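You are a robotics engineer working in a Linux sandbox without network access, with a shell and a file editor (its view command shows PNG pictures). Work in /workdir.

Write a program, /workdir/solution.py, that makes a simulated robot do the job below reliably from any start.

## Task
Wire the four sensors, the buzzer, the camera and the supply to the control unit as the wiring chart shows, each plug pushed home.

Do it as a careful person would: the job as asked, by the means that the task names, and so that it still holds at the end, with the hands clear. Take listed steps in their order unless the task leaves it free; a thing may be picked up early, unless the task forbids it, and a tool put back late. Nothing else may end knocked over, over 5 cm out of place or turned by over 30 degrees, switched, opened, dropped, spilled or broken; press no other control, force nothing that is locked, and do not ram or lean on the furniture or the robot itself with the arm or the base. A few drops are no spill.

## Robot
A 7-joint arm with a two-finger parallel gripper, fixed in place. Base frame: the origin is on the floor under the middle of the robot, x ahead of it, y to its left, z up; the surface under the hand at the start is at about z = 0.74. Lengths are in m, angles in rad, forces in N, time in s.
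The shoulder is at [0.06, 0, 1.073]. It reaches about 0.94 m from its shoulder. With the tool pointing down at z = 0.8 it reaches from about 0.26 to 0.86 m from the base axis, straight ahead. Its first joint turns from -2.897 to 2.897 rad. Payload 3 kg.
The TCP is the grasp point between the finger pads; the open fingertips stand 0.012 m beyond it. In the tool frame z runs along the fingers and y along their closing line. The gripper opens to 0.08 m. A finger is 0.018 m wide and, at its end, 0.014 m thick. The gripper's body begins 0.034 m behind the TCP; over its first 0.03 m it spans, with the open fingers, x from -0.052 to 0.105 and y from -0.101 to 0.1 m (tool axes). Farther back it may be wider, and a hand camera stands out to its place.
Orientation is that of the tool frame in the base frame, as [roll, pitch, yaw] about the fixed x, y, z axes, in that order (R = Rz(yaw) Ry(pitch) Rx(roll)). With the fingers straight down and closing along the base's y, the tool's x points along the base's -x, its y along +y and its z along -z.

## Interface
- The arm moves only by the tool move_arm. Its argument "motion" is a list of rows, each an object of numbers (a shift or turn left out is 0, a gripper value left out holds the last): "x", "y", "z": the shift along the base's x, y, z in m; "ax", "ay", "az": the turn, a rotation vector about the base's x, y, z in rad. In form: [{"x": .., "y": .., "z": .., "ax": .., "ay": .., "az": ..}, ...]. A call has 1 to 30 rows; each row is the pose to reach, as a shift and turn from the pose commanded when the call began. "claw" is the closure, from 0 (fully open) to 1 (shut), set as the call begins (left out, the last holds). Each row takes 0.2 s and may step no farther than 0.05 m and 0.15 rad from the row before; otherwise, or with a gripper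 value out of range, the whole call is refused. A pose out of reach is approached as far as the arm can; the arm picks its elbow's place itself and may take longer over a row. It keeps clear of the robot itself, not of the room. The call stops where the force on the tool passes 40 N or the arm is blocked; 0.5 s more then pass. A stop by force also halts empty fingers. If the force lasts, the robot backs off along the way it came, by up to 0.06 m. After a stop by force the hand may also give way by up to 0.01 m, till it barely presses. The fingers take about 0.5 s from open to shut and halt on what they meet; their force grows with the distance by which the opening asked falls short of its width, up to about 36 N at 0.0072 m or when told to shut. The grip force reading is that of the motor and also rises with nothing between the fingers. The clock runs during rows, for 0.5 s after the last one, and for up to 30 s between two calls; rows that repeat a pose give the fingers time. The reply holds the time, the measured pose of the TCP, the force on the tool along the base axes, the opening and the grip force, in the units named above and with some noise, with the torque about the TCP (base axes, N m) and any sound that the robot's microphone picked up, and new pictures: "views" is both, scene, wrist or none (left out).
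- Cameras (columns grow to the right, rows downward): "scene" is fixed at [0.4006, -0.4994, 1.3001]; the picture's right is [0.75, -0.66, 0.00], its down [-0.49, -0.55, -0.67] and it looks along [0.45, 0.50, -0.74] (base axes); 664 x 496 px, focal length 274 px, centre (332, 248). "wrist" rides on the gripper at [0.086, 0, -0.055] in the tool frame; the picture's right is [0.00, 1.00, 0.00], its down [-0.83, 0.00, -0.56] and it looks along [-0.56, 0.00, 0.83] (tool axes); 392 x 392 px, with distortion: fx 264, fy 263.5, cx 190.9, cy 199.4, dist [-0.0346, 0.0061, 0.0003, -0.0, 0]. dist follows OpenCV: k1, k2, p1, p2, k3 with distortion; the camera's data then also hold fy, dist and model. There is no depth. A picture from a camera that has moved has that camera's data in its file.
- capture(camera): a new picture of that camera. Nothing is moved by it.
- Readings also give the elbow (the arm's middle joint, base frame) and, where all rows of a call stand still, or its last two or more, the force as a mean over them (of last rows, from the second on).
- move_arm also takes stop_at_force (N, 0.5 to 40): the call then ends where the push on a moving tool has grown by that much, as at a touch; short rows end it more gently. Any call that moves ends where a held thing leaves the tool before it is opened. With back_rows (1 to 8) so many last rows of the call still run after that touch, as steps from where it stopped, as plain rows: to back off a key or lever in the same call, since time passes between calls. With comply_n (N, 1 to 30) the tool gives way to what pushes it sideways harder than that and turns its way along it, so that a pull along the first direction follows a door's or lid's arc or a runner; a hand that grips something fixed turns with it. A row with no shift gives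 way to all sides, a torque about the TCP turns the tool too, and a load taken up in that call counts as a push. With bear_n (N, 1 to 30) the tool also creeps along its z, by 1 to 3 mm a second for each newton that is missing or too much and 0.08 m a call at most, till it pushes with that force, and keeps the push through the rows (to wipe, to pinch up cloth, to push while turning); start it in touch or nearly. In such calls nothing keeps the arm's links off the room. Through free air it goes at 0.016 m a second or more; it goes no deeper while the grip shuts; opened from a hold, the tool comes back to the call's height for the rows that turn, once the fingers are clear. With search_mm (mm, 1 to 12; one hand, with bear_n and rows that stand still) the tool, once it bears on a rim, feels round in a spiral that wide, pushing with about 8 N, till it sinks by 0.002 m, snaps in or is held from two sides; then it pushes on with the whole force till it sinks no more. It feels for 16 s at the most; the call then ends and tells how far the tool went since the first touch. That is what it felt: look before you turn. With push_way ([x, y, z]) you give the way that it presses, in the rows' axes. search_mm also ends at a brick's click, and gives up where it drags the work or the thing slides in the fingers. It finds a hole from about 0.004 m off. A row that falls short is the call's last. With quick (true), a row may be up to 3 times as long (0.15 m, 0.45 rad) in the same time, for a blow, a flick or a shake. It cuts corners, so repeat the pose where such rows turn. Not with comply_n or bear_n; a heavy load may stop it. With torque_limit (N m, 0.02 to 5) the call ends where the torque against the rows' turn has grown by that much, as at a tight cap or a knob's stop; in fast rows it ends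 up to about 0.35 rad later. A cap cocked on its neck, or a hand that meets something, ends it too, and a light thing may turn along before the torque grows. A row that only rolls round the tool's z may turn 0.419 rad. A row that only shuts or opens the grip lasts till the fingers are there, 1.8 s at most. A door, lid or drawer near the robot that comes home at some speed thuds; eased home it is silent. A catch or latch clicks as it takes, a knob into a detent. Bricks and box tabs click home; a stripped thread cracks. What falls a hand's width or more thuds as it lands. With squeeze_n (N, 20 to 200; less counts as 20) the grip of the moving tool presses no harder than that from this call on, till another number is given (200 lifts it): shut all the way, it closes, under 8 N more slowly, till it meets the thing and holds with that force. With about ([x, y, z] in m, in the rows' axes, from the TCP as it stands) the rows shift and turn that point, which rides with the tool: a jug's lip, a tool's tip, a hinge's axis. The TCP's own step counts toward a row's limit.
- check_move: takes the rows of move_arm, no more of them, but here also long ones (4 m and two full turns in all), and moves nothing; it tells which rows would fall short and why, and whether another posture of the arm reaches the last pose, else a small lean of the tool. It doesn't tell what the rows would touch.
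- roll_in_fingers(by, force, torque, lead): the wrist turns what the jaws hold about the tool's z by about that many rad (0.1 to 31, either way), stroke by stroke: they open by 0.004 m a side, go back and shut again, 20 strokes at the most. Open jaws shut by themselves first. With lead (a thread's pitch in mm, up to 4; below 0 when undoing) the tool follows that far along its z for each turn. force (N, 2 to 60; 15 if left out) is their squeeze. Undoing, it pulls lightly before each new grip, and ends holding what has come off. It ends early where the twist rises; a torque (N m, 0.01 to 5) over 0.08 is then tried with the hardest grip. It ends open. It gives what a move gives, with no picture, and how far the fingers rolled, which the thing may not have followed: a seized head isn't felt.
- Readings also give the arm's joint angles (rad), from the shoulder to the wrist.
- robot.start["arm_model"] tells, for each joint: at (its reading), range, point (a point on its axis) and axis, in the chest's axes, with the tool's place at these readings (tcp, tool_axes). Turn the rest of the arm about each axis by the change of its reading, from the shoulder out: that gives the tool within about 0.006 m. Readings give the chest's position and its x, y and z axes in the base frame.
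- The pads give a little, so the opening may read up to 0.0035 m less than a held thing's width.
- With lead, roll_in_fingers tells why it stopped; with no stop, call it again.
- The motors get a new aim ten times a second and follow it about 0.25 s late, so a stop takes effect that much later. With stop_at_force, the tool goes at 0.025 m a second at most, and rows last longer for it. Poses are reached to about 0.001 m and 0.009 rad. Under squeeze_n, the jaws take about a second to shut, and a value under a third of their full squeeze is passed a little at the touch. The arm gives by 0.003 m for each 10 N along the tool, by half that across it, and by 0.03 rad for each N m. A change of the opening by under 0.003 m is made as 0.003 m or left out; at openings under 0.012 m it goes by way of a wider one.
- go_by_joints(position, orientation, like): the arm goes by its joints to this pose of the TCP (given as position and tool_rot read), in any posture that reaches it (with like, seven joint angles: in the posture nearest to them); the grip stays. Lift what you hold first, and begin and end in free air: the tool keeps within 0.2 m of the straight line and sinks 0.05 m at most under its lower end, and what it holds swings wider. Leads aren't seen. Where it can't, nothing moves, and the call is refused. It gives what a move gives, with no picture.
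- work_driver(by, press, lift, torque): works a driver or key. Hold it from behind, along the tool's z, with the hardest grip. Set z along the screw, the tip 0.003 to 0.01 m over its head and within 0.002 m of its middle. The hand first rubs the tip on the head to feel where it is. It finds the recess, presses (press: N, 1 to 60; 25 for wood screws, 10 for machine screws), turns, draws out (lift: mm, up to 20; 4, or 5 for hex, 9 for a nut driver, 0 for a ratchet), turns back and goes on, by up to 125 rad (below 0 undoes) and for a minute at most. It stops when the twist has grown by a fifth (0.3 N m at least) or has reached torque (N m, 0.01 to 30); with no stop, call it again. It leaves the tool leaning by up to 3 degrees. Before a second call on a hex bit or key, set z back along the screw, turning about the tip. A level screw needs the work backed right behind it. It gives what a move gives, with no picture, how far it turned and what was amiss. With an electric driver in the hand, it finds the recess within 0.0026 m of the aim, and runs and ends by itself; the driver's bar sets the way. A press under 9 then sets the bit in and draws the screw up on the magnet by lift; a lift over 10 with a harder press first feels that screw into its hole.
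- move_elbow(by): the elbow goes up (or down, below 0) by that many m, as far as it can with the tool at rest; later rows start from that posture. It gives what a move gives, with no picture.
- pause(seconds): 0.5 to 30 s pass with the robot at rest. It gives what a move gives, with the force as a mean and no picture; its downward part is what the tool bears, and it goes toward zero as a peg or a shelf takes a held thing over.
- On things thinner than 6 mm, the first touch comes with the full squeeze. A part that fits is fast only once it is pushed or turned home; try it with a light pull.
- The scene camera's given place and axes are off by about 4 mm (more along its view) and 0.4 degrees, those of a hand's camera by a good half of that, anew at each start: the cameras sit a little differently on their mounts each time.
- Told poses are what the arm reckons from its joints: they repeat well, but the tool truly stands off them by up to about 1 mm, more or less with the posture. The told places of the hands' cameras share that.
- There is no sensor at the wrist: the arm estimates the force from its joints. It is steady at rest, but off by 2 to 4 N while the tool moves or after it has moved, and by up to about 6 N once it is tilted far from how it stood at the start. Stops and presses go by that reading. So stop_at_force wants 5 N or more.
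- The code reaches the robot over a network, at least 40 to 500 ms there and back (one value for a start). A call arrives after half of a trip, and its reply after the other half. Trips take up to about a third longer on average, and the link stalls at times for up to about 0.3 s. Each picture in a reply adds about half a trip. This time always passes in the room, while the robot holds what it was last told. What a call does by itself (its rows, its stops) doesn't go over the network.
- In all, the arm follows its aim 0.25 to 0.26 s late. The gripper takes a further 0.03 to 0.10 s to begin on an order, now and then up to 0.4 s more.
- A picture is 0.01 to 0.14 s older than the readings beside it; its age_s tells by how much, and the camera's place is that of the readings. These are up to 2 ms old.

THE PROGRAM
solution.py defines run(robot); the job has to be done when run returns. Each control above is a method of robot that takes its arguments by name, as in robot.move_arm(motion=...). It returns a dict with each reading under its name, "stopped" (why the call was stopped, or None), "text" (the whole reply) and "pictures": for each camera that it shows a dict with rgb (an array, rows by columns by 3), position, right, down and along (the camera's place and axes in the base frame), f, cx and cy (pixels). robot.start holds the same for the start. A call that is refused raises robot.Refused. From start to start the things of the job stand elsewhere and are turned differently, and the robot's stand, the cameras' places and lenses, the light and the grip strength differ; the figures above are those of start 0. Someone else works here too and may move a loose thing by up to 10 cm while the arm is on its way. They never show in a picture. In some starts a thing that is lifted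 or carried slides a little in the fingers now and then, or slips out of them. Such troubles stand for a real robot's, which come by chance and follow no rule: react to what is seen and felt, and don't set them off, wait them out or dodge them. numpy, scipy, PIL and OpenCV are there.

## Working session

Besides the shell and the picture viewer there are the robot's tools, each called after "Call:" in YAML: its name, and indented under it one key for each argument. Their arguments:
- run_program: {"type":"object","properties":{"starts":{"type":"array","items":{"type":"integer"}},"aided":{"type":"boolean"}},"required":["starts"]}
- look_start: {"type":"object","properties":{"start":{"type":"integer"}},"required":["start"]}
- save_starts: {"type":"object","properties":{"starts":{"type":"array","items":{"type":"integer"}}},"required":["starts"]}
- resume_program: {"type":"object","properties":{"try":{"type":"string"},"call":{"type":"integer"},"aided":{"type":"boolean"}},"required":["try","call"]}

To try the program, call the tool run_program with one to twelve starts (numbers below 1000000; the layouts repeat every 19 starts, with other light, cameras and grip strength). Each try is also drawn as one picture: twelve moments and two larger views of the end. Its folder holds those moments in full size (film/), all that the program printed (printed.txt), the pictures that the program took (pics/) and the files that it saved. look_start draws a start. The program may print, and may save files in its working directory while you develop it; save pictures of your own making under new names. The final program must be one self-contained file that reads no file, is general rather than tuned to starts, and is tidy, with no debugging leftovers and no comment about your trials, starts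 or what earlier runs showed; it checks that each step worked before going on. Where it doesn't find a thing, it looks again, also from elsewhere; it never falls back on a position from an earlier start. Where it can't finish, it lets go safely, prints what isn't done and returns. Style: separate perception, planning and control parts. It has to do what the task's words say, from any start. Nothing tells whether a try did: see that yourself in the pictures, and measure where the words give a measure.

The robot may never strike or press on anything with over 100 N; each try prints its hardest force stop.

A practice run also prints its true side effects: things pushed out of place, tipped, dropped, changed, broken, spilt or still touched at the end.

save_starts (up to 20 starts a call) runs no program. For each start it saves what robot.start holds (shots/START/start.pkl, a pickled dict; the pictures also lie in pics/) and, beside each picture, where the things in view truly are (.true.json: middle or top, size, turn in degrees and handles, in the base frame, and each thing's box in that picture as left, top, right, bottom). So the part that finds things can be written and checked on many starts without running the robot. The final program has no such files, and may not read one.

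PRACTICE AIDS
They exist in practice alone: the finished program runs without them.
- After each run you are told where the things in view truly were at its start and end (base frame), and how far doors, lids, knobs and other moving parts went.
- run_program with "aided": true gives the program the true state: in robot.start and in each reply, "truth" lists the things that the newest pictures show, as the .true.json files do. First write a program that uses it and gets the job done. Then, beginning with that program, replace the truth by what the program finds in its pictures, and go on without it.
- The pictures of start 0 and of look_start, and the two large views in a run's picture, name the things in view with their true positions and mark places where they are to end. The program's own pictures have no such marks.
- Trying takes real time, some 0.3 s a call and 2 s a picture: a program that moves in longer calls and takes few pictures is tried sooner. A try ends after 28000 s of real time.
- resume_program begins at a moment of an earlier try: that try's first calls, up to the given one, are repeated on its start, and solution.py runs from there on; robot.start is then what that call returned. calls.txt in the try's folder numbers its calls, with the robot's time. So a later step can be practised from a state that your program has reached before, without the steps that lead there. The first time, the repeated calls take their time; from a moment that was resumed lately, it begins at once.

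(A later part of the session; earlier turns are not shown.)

View /workdir/tmp/sc0.png

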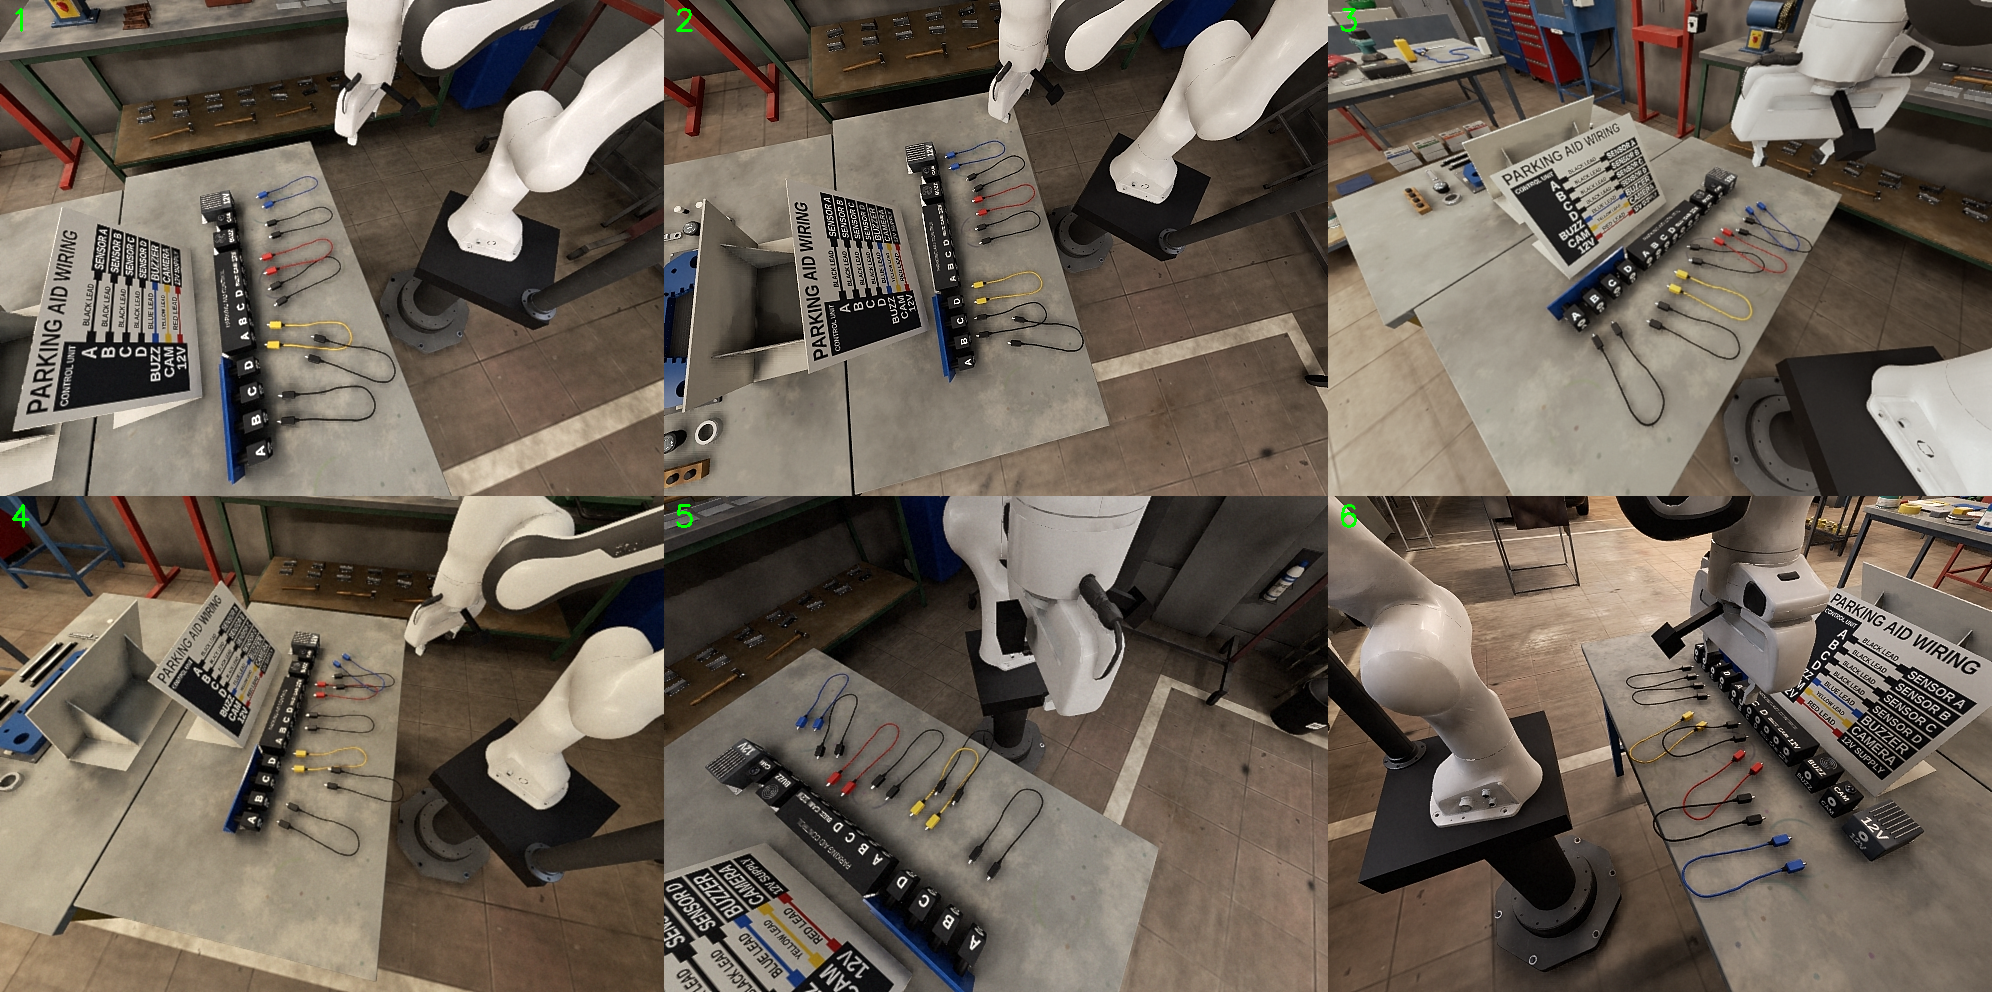

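View /workdir/tmp/w.png

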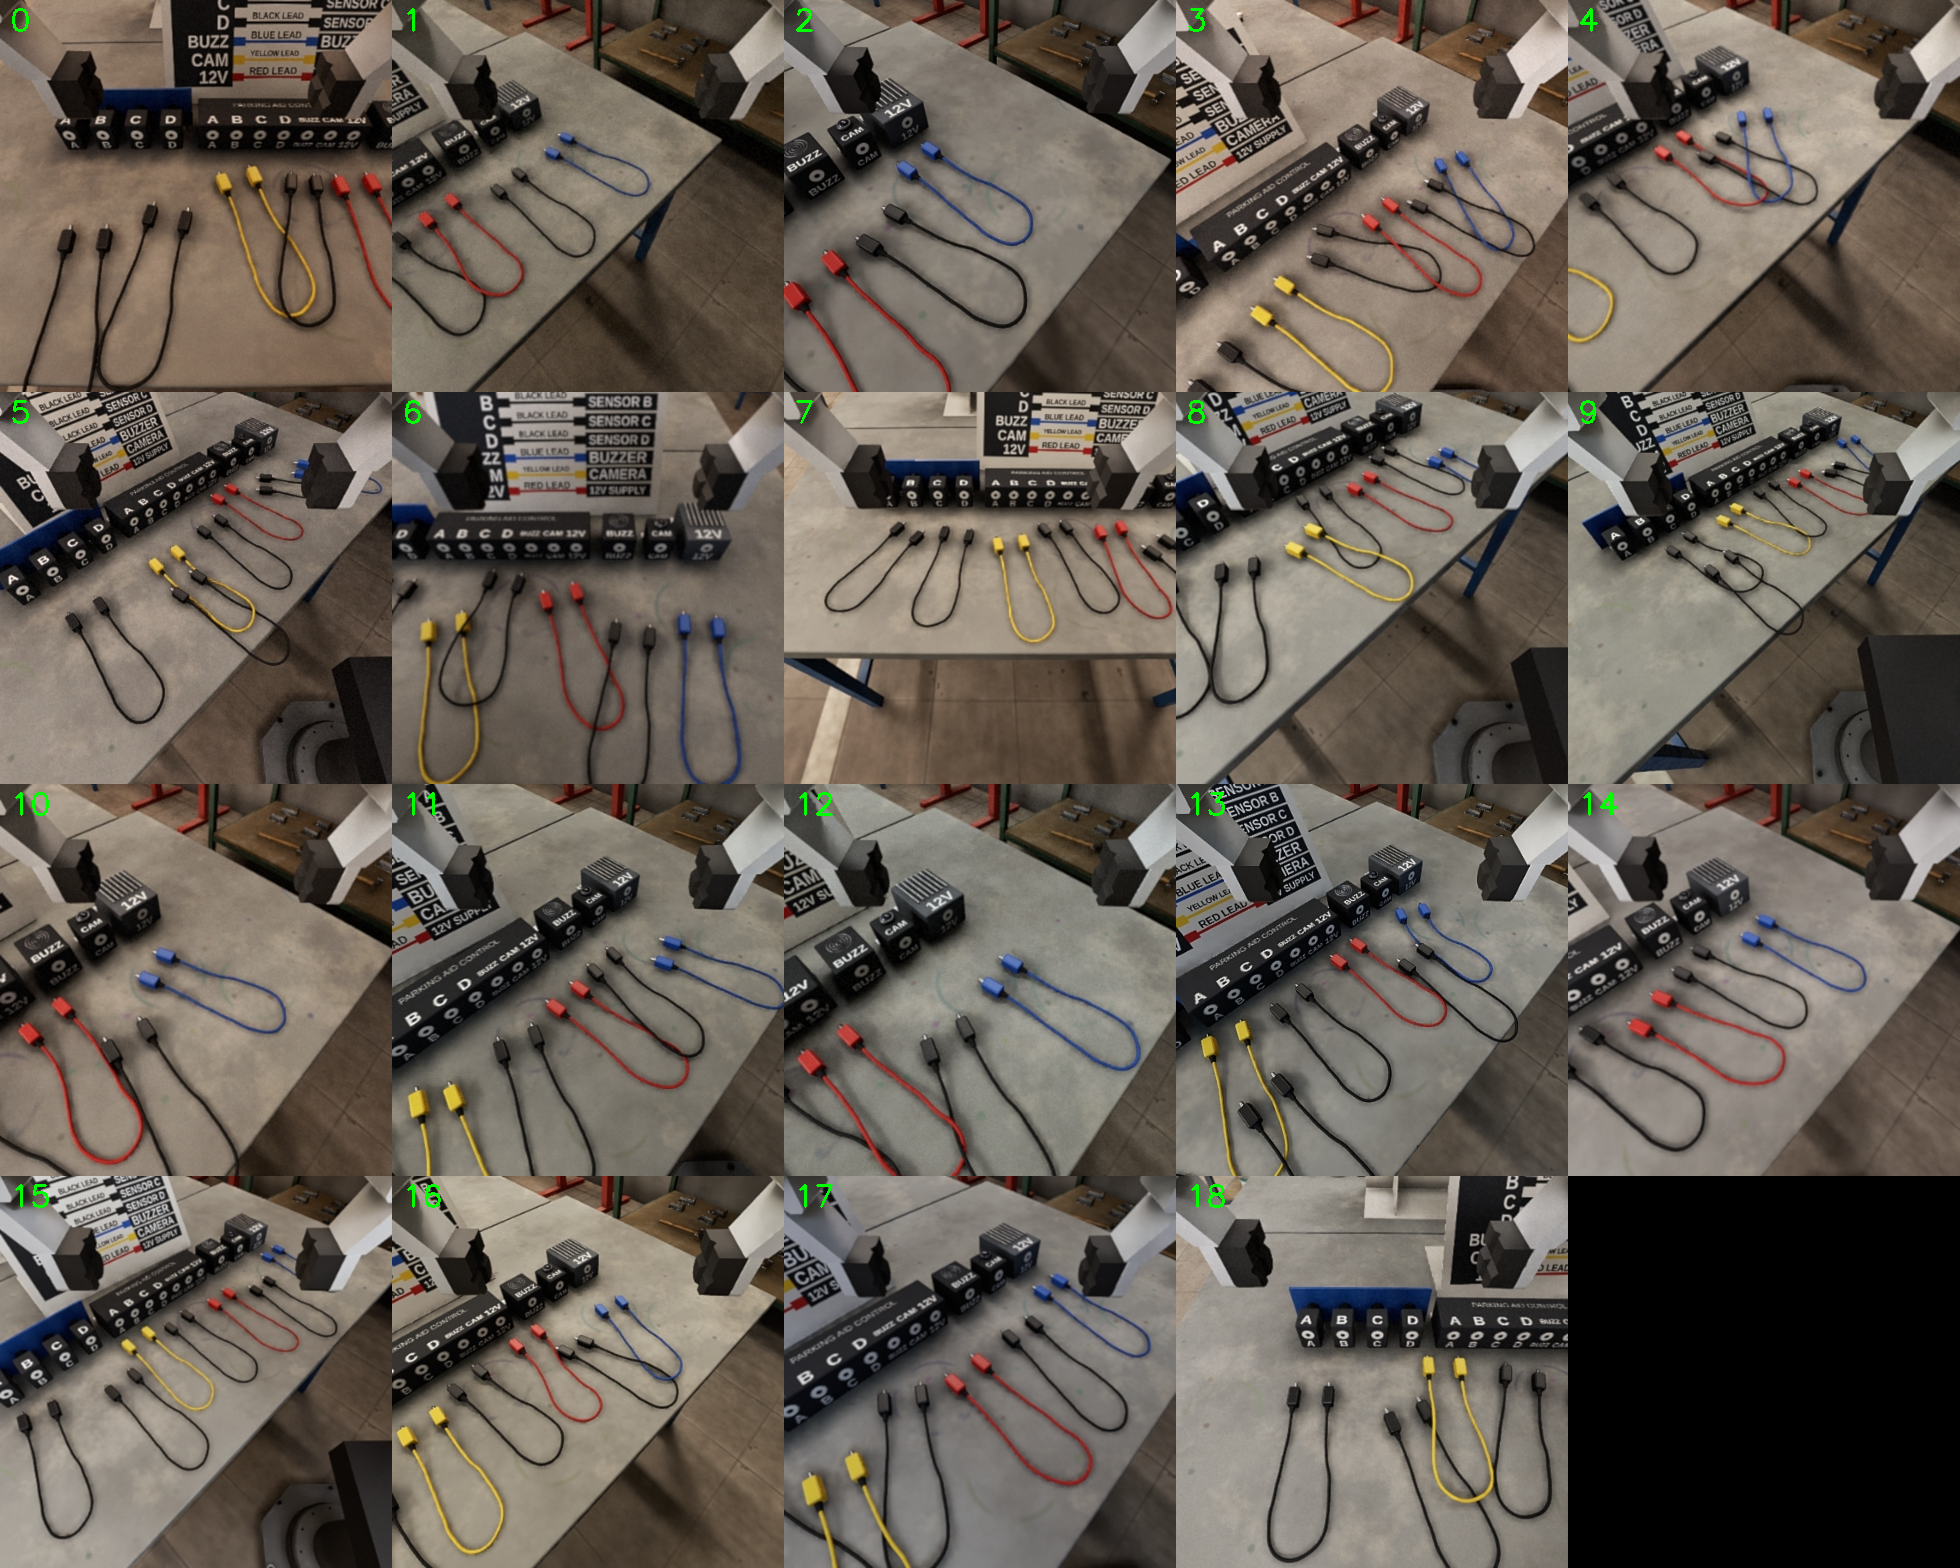

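View /workdir/tmp/sc1.png

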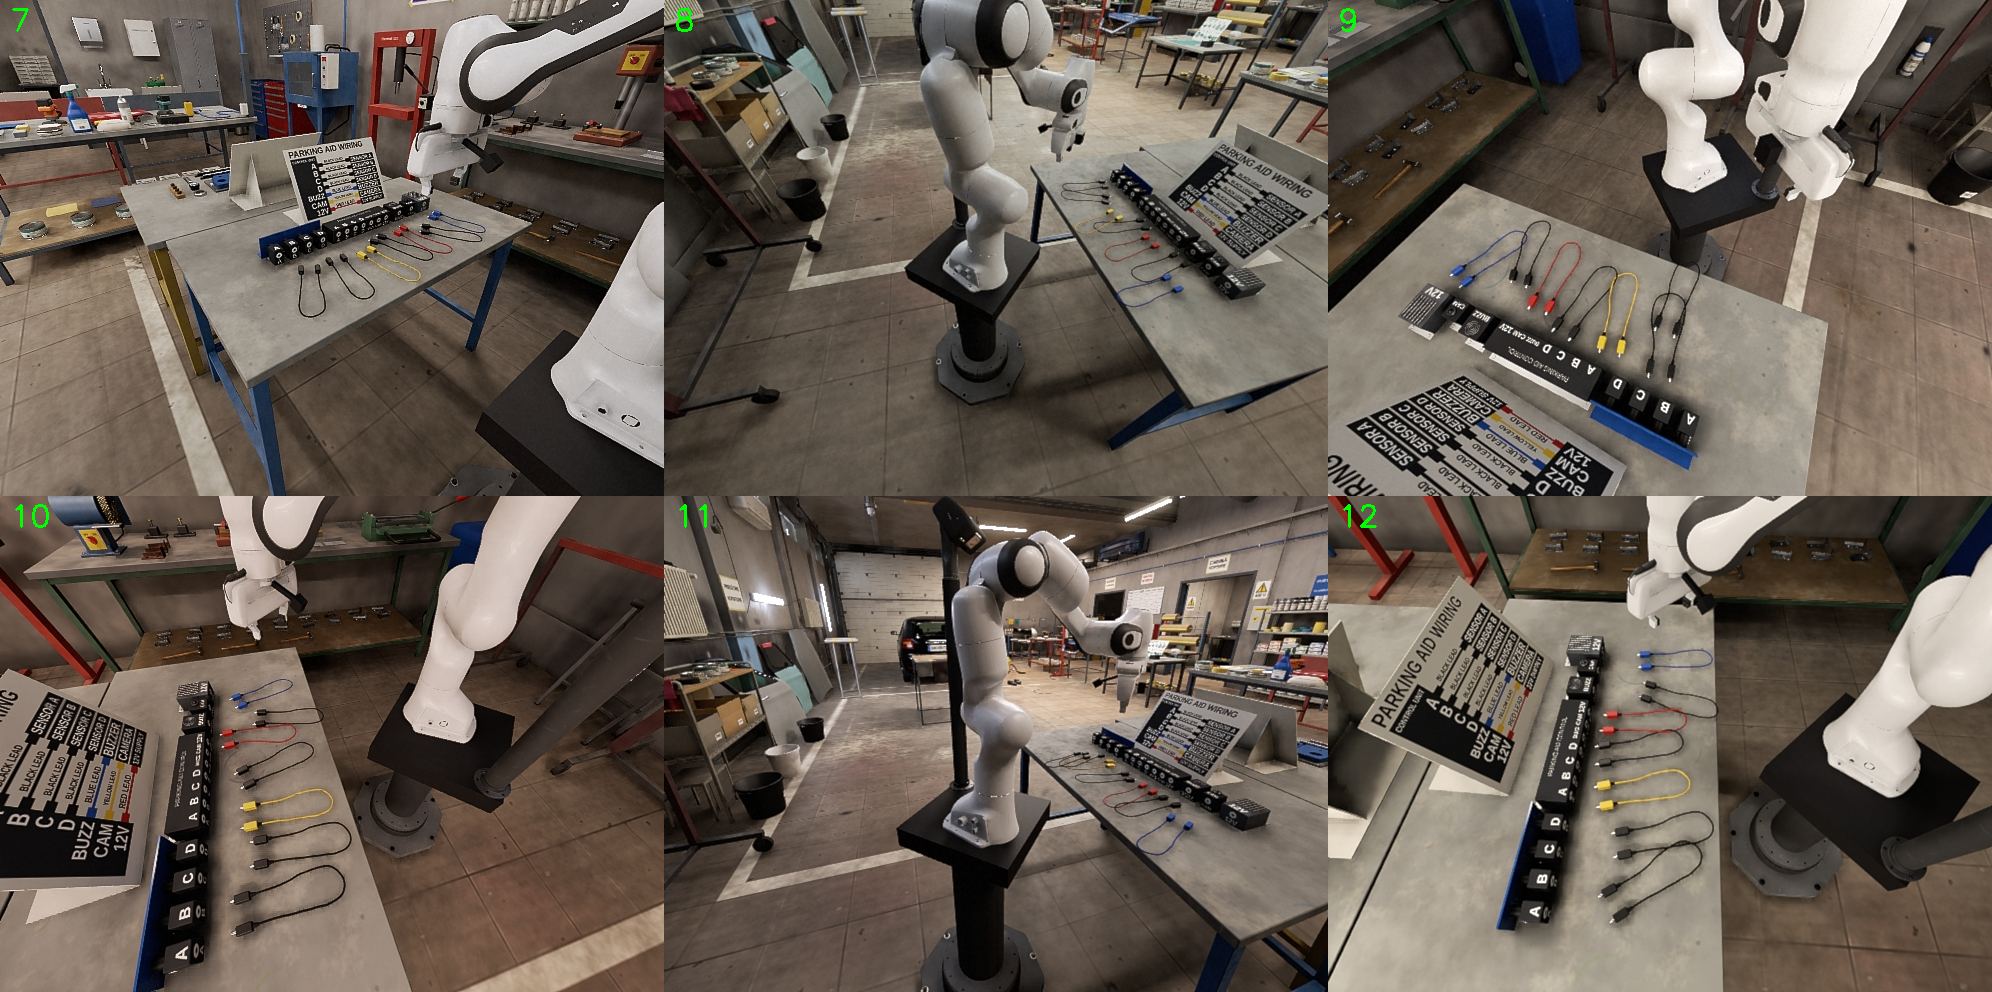

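View /workdir/tmp/sc2.png

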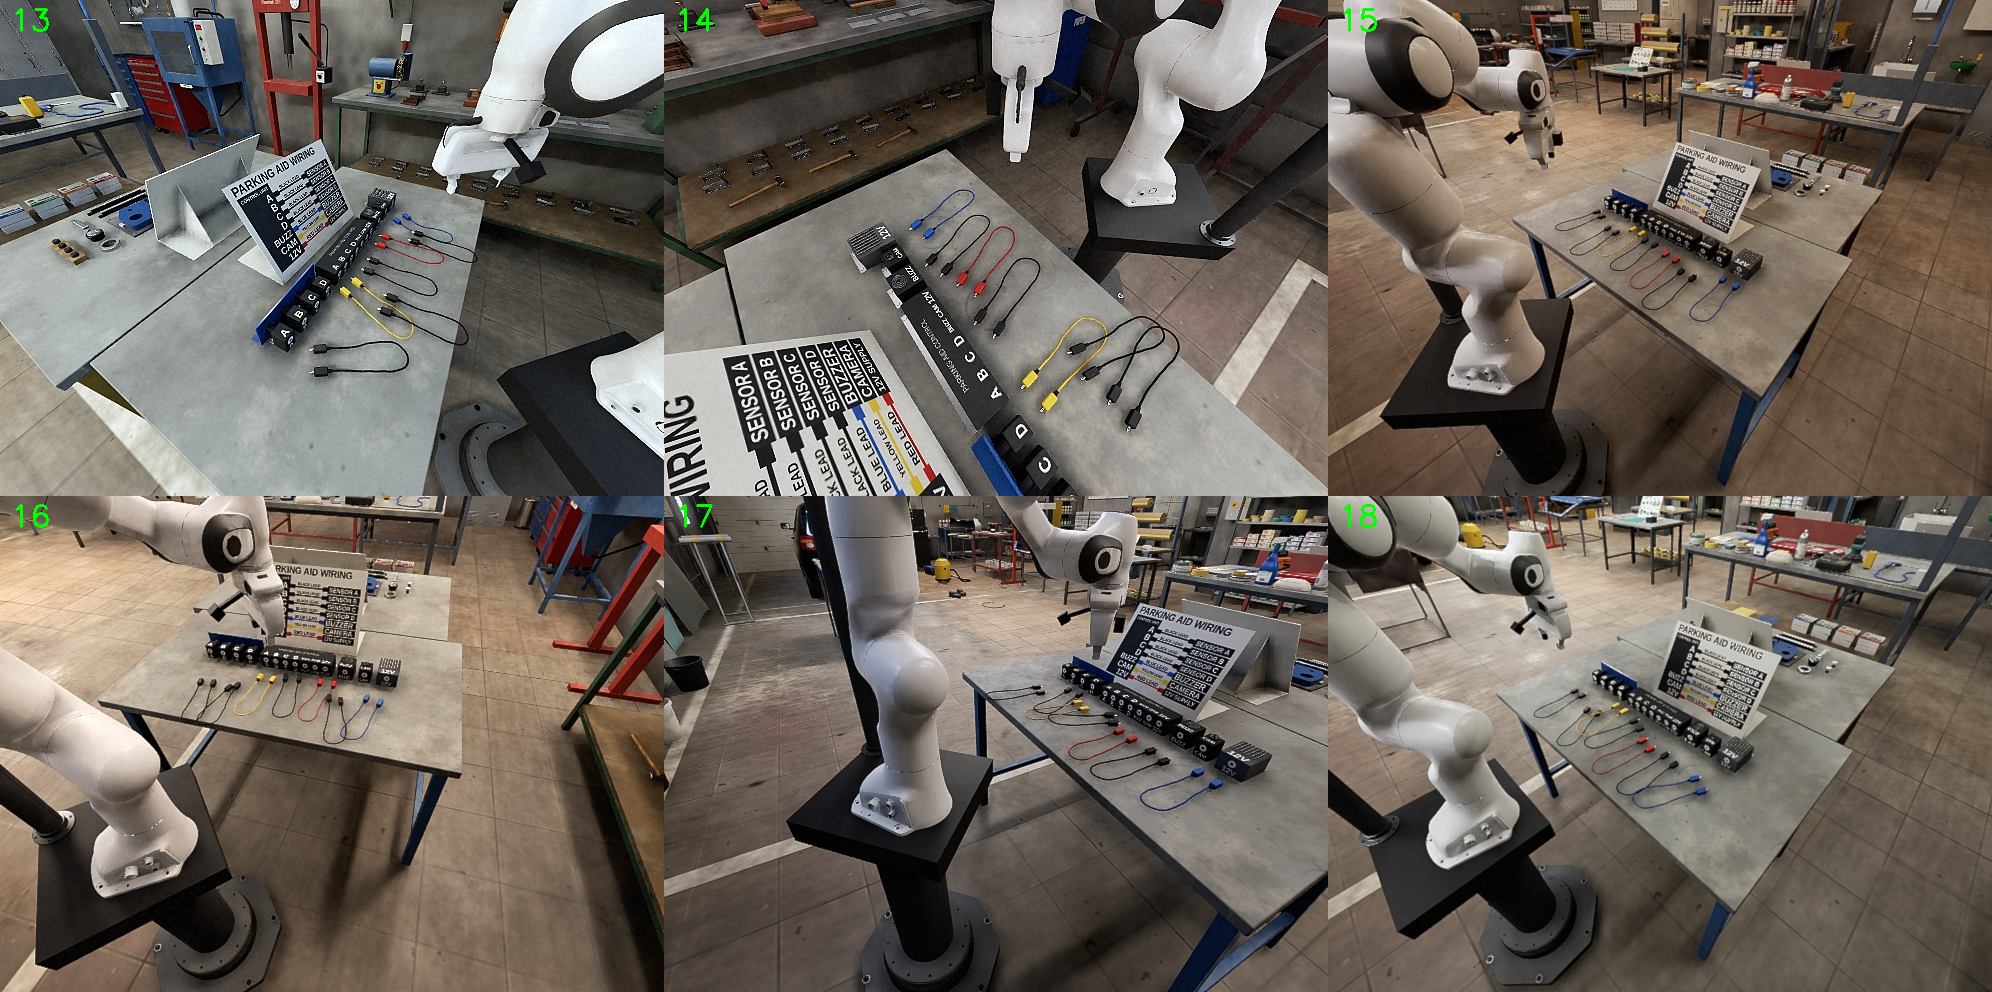

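```bash
cd /workdir; python3 -c "
import json,collections
names=collections.Counter()
for i in range(19):
    t=json.load(open(f'shots/{i}/pics/000_scene.true.json'))['things']
    for x in t: names[x['name']]+=1
print(names)
for i in [1,5]:
    t=json.load(open(f'shots/{i}/pics/000_scene.true.json'))['things']
    for x in t:
        if 'lead' not in x['name']: print(i,{k:v for k,v in x.items() if k not in('box',)})
"
```

```text
Counter({'black plug': 151, 'black lead': 76, 'blue plug': 38, 'blue lead': 19, 'yellow lead': 19, 'yellow plug': 1})
1 {'name': 'black plug', 'centre': [0.294, 0.719, 0.748], 'size': [0.016, 0.016, 0.05], 'yaw': -58.0, 'tilt': 90, 'foot_top_z': [0.74, 0.756]}
1 {'name': 'black plug', 'centre': [0.32, 0.677, 0.748], 'size': [0.016, 0.016, 0.05], 'yaw': -58.0, 'tilt': 90, 'foot_top_z': [0.74, 0.756]}
1 {'name': 'black plug', 'centre': [0.307, 0.582, 0.748], 'size': [0.016, 0.016, 0.05], 'yaw': -77.0, 'tilt': 90, 'foot_top_z': [0.74, 0.756]}
1 {'name': 'black plug', 'centre': [0.318, 0.533, 0.748], 'size': [0.016, 0.016, 0.05], 'yaw': -76.0, 'tilt': 88, 'foot_top_z': [0.74, 0.757]}
1 {'name': 'black plug', 'centre': [0.459, 0.495, 0.748], 'size': [0.016, 0.016, 0.05], 'yaw': -28.0, 'tilt': 90, 'foot_top_z': [0.74, 0.756]}
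1 {'name': 'black plug', 'centre': [0.499, 0.465, 0.748], 'size': [0.016, 0.016, 0.05], 'yaw': -33.0, 'tilt': 90, 'foot_top_z': [0.74, 0.756]}
1 {'name': 'black plug', 'centre': [0.595, 0.322, 0.748], 'size': [0.016, 0.016, 0.05], 'yaw': -40.0, 'tilt': 90, 'foot_top_z': [0.74, 0.756]}
1 {'name': 'black plug', 'centre': [0.634, 0.29, 0.748], 'size': [0.016, 0.016, 0.05], 'yaw': -40.0, 'tilt': 90, 'foot_top_z': [0.74, 0.756]}
1 {'name': 'blue plug', 'centre': [0.687, 0.232, 0.748], 'size': [0.016, 0.016, 0.05], 'yaw': -31.0, 'tilt': 90, 'foot_top_z': [0.74, 0.756]}
1 {'name': 'blue plug', 'centre': [0.73, 0.206, 0.748], 'size': [0.016, 0.016, 0.05], 'yaw': -31.0, 'tilt': 90, 'foot_top_z': [0.74, 0.756]}
5 {'name': 'black plug', 'centre': [0.219, 0.65, 0.748], 'size': [0.016, 0.016, 0.05], 'yaw': -51.0, 'tilt': 90, 'foot_top_z': [0.74, 0.756]}
5 {'name': 'black plug', 'centre': [0.251, 0.612, 0.748], 'size': [0.016, 0.016, 0.05], 'yaw': -51.0, 'tilt': 90, 'foot_top_z': [0.74, 0.756]}
5 {'name': 'black plug', 'centre': [0.271, 0.478, 0.748], 'size': [0.016, 0.016, 0.05], 'yaw': -39.0, 'tilt': 90, 'foot_top_z': [0.74, 0.756]}
5 {'name': 'black plug', 'centre': [0.31, 0.447, 0.748], 'size': [0.016, 0.016, 0.05], 'yaw': -39.0, 'tilt': 90, 'foot_top_z': [0.74, 0.756]}
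5 {'name': 'black plug', 'centre': [0.424, 0.436, 0.748], 'size': [0.016, 0.016, 0.05], 'yaw': -46.0, 'tilt': 90, 'foot_top_z': [0.74, 0.756]}
5 {'name': 'black plug', 'centre': [0.459, 0.4, 0.748], 'size': [0.016, 0.016, 0.05], 'yaw': -46.0, 'tilt': 90, 'foot_top_z': [0.74, 0.756]}
5 {'name': 'black plug', 'centre': [0.563, 0.289, 0.748], 'size': [0.016, 0.016, 0.05], 'yaw': -8.0, 'tilt': 90, 'foot_top_z': [0.74, 0.756]}
5 {'name': 'black plug', 'centre': [0.612, 0.282, 0.748], 'size': [0.016, 0.016, 0.05], 'yaw': -8.0, 'tilt': 90, 'foot_top_z': [0.74, 0.756]}
5 {'name': 'blue plug', 'centre': [0.63, 0.191, 0.748], 'size': [0.016, 0.016, 0.05], 'yaw': -16.0, 'tilt': 90, 'foot_top_z': [0.74, 0.756]}
5 {'name': 'blue plug', 'centre': [0.676, 0.174, 0.748], 'size': [0.016, 0.016, 0.05], 'yaw': -20.0, 'tilt': 90, 'foot_top_z': [0.74, 0.756]}
```

```bash
cd /workdir; mkdir -p dev; cat > dev/base.py <<'EOF'
import numpy as np, cv2, pickle, time
from scipy.spatial.transform import Rotation as Rot

def down(heading, pitch=0.0):
    f=np.array([np.cos(heading),np.sin(heading),0]); l=np.array([-f[1],f[0],0])
    R=np.column_stack([-f,l,[0,0,-1.]])
    return Rot.from_rotvec(-l*pitch).as_matrix()@R

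class Arm:
    def __init__(s,robot):
        s.r=robot; s.last=robot.start; s.n=0
    @property
    def p(s): return np.array(s.last['position'])
    @property
    def R(s): return Rot.from_euler('xyz',s.last['tool_rot']).as_matrix()
    def go(s,p,R=None,step=0.04,hold=0,**kw):
        d=np.array(p)-s.p
        w=np.zeros(3) if R is None else Rot.from_matrix(R@s.R.T).as_rotvec()
        n=int(max(1,np.ceil(np.linalg.norm(d)/step),np.ceil(np.linalg.norm(w)/0.12)))
        rows=[dict(zip(('x','y','z','ax','ay','az'),map(float,np.r_[d,w]*(i+1)/n))) for i in range(n)]
        rows+= [rows[-1]]*hold
        s.last=s.r.move_arm(motion=rows,**kw)
        return s.last
    def snap(s,name,cam='wrist'):
        r=s.r.capture(camera=cam)
        pic=r['pictures'][cam]
        pickle.dump(dict(pic=pic,pos=s.last['position'],rot=s.last['tool_rot'],w=s.last['gripper_width'],truth=r.get('truth')),open(f'{name}.pkl','wb'))
        return pic
EOF
cat dev/base.py > solution.py; cat >> solution.py <<'EOF'
def run(robot):
    a=Arm(robot)
    t0=time.time()
    print(robot.start.get('truth'))
    k=0
    for x,z,pit in [(0.60,0.90,0),(0.64,0.83,0)]:
        for y in [0.2,0.08,-0.04,-0.16,-0.28,-0.40]:
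            r=a.go([x,y,z],down(0,pit),hold=1)
            print(r['text'],time.time()-t0)
            a.snap(f'v{k}');k+=1
    r=robot.capture(camera='scene'); print(r.keys(), r['text'])
    print(robot.check_move(motion=[dict(x=0.2)]))
EOF
```

```text
(no output)
```

Call:
run_program:
  starts: [0]
  aided: true

```text
start 0: the program ran to its end; ended at 24 s after 26 calls; force stops 0; side effects: none; picture: runs/002_start0/film.png
truly, at the start (base frame, m): black lead middle [0.422, 0.221, 0.743]; black plug middle [0.538, 0.25, 0.748], turned -88.0 degrees; black plug middle [0.54, 0.2, 0.748], turned -88.0 degrees; black lead middle [0.457, 0.141, 0.743]; black plug middle [0.576, 0.144, 0.748], turned -101.0 degrees; black plug middle [0.567, 0.095, 0.748], turned -101.0 degrees; black lead middle [0.516, -0.063, 0.745]; black plug middle [0.632, -0.064, 0.748], turned -102.0 degrees; black plug middle [0.629, -0.101, 0.748], turned -95.0 degrees; black lead middle [0.512, -0.265, 0.743]; black plug middle [0.619, -0.238, 0.748], turned -73.0 degrees; black plug middle [0.634, -0.285, 0.748], turned -73.0 degrees; blue lead middle [0.429, -0.31, 0.743]; blue plug middle [0.546, -0.333, 0.748], turned -113.0 degrees; blue plug middle [0.526, -0.379, 0.748], turned -113.0 degrees; yellow lead middle [0.527, -0.019, 0.743]
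truly, at the end (base frame, m): black lead middle [0.422, 0.221, 0.743]; black plug middle [0.538, 0.25, 0.748], turned -88.0 degrees; black plug middle [0.54, 0.2, 0.748], turned -88.0 degrees; black lead middle [0.457, 0.141, 0.743]; black plug middle [0.576, 0.144, 0.748], turned -101.0 degrees; black plug middle [0.567, 0.095, 0.748], turned -101.0 degrees; black lead middle [0.516, -0.063, 0.745]; black plug middle [0.632, -0.064, 0.748], turned -102.0 degrees; black plug middle [0.629, -0.101, 0.748], turned -95.0 degrees; black lead middle [0.512, -0.265, 0.743]; black plug middle [0.619, -0.238, 0.748], turned -73.0 degrees; black plug middle [0.634, -0.285, 0.748], turned -73.0 degrees; blue lead middle [0.429, -0.31, 0.743]; blue plug middle [0.546, -0.333, 0.748], turned -113.0 degrees; blue plug middle [0.526, -0.379, 0.748], turned -113.0 degrees; yellow lead middle [0.527, -0.019, 0.743]
 'centre': [0.422, 0.221, 0.743], 'corners': [[0.35, 0.243, 0.741], [0.354, 0.197, 0.741], [0.517, 0.199, 0.748], [0.515, 0.249, 0.748]], 'top_z': 0.748}, {'name': 'black plug', 'centre': [0.538, 0.25, 0.748], 'size': [0.016, 0.016, 0.05], 'yaw': -88.0, 'tilt': 90, 'foot_top_z': [0.74, 0.756]}, {'name': 'black plug', 'centre': [0.54, 0.2, 0.748], 'size': [0.016, 0.016, 0.05], 'yaw': -88.0, 'tilt': 90, 'foot_top_z': [0.74, 0.756]}, {'name': 'black lead', 'centre': [0.457, 0.141, 0.743], 'corners': [[0.388, 0.129, 0.742], [0.545, 0.099, 0.748], [0.554, 0.148, 0.748], [0.391, 0.178, 0.742]], 'top_z': 0.748}, {'name': 'black plug', 'centre': [0.576, 0.144, 0.748], 'size': [0.016, 0.016, 0.05], 'yaw': -101.0, 'tilt': 90, 'foot_top_z': [0.74, 0.756]}, {'name': 'black plug', 'centre': [0.567, 0.095, 0.748], 'size': [0.016, 0.016, 0.05], 'yaw': -101.0, 'tilt': 90, 'foot_top_z':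 [0.74, 0.756]}, {'name': 'black lead', 'centre': [0.516, -0.063, 0.745], 'corners': [[0.446, -0.072, 0.743], [0.607, -0.099, 0.748], [0.61, -0.059, 0.748], [0.449, -0.027, 0.746]], 'top_z': 0.748}, {'name': 'black plug', 'centre': [0.632, -0.064, 0.748], 'size': [0.016, 0.016, 0.05], 'yaw': -102.0, 'tilt': 89, 'foot_top_z': [0.74, 0.756]}, {'name': 'black plug', 'centre': [0.629, -0.101, 0.748], 'size': [0.016, 0.016, 0.05], 'yaw': -95.0, 'tilt': 90, 'foot_top_z': [0.74, 0.756]}, {'name': 'black lead', 'centre': [0.512, -0.265, 0.743], 'corners': [[0.437, -0.267, 0.742], [0.612, -0.292, 0.748], [0.597, -0.244, 0.748], [0.44, -0.232, 0.742]], 'top_z': 0.748}, {'name': 'black plug', 'centre': [0.619, -0.238, 0.748], 'size': [0.016, 0.016, 0.05], 'yaw': -73.0, 'tilt': 90, 'foot_top_z': [0.74, 0.756]}, {'name': 'black plug', 'centre': [0.634, -0.285, 0.748], 'size': [0.016, 0.016, 0.05], 'yaw': -73.0, 'tilt': 90, 'foot_top_z': [0.74, 0.756]}, {'name': 'blue lead', 'centre': [0.429, -0.31, 0.743], 'corners': [[0.359, -0.306, 0.742], [0.505, -0.37, 0.748], [0.525, -0.324, 0.748], [0.373, -0.259, 0.742]], 'top_z': 0.748}, {'name': 'blue plug', 'centre': [0.546, -0.333, 0.748], 'size': [0.016, 0.016, 0.05], 'yaw': -113.0, 'tilt': 90, 'foot_top_z': [0.74, 0.756]}, {'name': 'blue plug', 'centre': [0.526, -0.379, 0.748], 'size': [0.016, 0.016, 0.05], 'yaw': -113.0, 'tilt': 90, 'foot_top_z': [0.74, 0.756]}, {'name': 'yellow lead', 'centre': [0.527, -0.019, 0.743], 'corners': [[0.452, -0.017, 0.742], [0.467, -0.06, 0.742], [0.624, -0.015, 0.748], [0.61, 0.031, 0.748]], 'top_z': 0.748}], 'pictures': {}}
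```

```bash
cd /workdir; ls runs/002_start0 runs/002_start0/*/ | head -80; grep -v "^\[{" runs/002_start0/printed.txt | cut -c1-400 | head -30;  tail -n 20 runs/002_start0/printed.txt | cut -c1-900; head runs/002_start0/calls.txt
```

```text
runs/002_start0:
calls.txt
film
film.png
pics
printed.txt
solution.py
v0.pkl
v1.pkl
v10.pkl
v11.pkl
v2.pkl
v3.pkl
v4.pkl
v5.pkl
v6.pkl
v7.pkl
v8.pkl
v9.pkl

runs/002_start0/film/:
00_0s.png
01_5s.png
02_5s.png
03_10s.png
04_10s.png
05_16s.png
06_16s.png
07_23s.png
08_23s.png
09_23s.png
10_23s.png
11_24s.png

runs/002_start0/pics/:
000_scene.json
000_scene.png
000_wrist.json
000_wrist.png
002_wrist.json
002_wrist.png
004_wrist.json
004_wrist.png
007_wrist.json
007_wrist.png
009_wrist.json
009_wrist.png
011_wrist.json
011_wrist.png
014_wrist.json
014_wrist.png
016_wrist.json
016_wrist.png
019_wrist.json
019_wrist.png
021_wrist.json
021_wrist.png
023_wrist.json
023_wrist.png
025_wrist.json
025_wrist.png
028_wrist.json
028_wrist.png
029_scene.json
029_scene.png
t: 2.0
position: [0.6, 0.2003, 0.8992]
tool_rot: [-3.141, -0.002, -3.142]
wrist_force: [-2.2, 0.6, 1.3]
wrist_torque: [-0.12, -0.17, 0.0]
gripper_width: 0.0801
grip_force: 0.1
joint angles: [0.26, 0.321, 0.096, 2.121, -0.047, 0.702, 0.387]
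elbow: [0.2299, 0.0539, 1.3471]
joints allow a turn about the tool's z of: [1.745, -4.538]
chest position: [0.0001, 0.0001, 1.0731]
chest axes: [[1.0, 0.0, 0.0], [0.0, 1.0, 0.0], [0.0, 0.0, 1.0]] 1.3605895042419434
t: 3.7
position: [0.5999, 0.0792, 0.9013]
tool_rot: [-3.141, 0.0, -3.142]
wrist_force: [-1.9, 1.7, 1.2]
wrist_torque: [-0.15, -0.1, -0.07]
gripper_width: 0.0801
grip_force: 0.0
joint angles: [0.11, 0.243, 0.035, 2.236, -0.012, 0.663, 0.155]
elbow: [0.2149, 0.02, 1.3599]
joints allow a turn about the tool's z of: [2.094, -4.363]
chest position: [0.0001, 0.0001, 1.0731]
chest axes: [[1.0, -0.0001, 0.0], [0.0001, 1.0, 0.0], [0.0, 0.0, 1.0]] 2.936455488204956
t: 5.2
position: [0.6002, -0.04, 0.8996]
tool_rot: [3.14, 0.0, -3.142]
wrist_force: [-1.1, -0.3, 2.2]
wrist_torque: [-0.19, 0.0, -0.01]
gripper_width: 0.0801
grip_force: 0.1
joint angles: [-0.37, 0.621, -0.084, 1.838, 0.066, 0.689, -0.485]
elbow: [0.2909, -0.097, 1.2819]
joints allow a turn about the tool's z of: [2.967, -3.665]
chest position: [0.0001, 0.0001, 1.0731]
chest axes: [[1.0, -0.0001, 0.0], [0.0001, 1.0, 0.0], [0.0, 0.0, 1.0]] 19.456641912460327
t: 23.1
position: [0.6397, -0.3999, 0.8307]
tool_rot: [3.142, 0.0, 3.138]
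wrist_force: [-1.2, 0.1, 1.4]
wrist_torque: [0.04, 0.05, -0.03]
gripper_width: 0.0801
grip_force: 0.0
joint angles: [-0.529, 0.778, -0.091, 1.55, 0.089, 0.819, -0.651]
elbow: [0.2978, -0.148, 1.24]
joints allow a turn about the tool's z of: [3.142, -3.491]
chest position: [0.0001, 0.0001, 1.0731]
chest axes: [[1.0, -0.0001, 0.0], [0.0001, 1.0, 0.0], [0.0, 0.0, 1.0]] 21.287330627441406
dict_keys(['stopped', 'text', 'taken', 'truth', 'pictures']) taken
{'stopped': None, 'text': 'would fall short: row 1 (row 1: the arm is stretched; short by 0.079 m and 0.0 rad; no clear posture reaches the last pose from here)', 'would fall short': 'row 1 (row 1: the arm is stretched; short by 0.079 m and 0.0 rad; no clear posture reaches the last pose from here)', 'truth': [{'name': 'black lead', 'centre': [0.422, 0.221, 0.743], 'corners': [[0.35, 0.243, 0.741], [0.354, 0.197, 0.741], [0.517, 0.199, 0.748], [0.515, 0.249, 0.748]], 'top_z': 0.748}, {'name': 'black plug', 'centre': [0.538, 0.25, 0.748], 'size': [0.016, 0.016, 0.05], 'yaw': -88.0, 'tilt': 90, 'foot_top_z': [0.74, 0.756]}, {'name': 'black plug', 'centre': [0.54, 0.2, 0.748], 'size': [0.016, 0.016, 0.05], 'yaw': -88.0, 'tilt': 90, 'foot_top_z': [0.74, 0.756]}, {'name': 'black lead', 'centre': [0.457, 0.141, 0.743], 'corners': [[0.388, 0.129, 0.742], [0.545, 0.099, 0.748], [0.554, 0.148, 0.
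1 2.0 s move_arm
2 2.1 s capture
3 3.7 s move_arm
4 3.8 s capture
5 5.2 s move_arm
6 5.3 s capture
7 6.9 s move_arm
8 7.0 s capture
9 8.7 s move_arm
10 8.7 s capture
```

```bash
cd /workdir; python3 -c "
import pickle,cv2,numpy as np
ws=[]
for i in range(12):
    d=pickle.load(open(f'runs/002_start0/v{i}.pkl','rb'))
    ws.append(cv2.resize(d['pic']['rgb'][::-1,::-1,::-1],None,fx=1.5,fy=1.5,interpolation=cv2.INTER_CUBIC))
cv2.imwrite('tmp/a.png',np.vstack([np.hstack(ws[k*3:k*3+3]) for k in range(2)]))
cv2.imwrite('tmp/b.png',np.vstack([np.hstack(ws[k*3:k*3+3]) for k in range(2,4)]))
"
```

```text
(no output)
```

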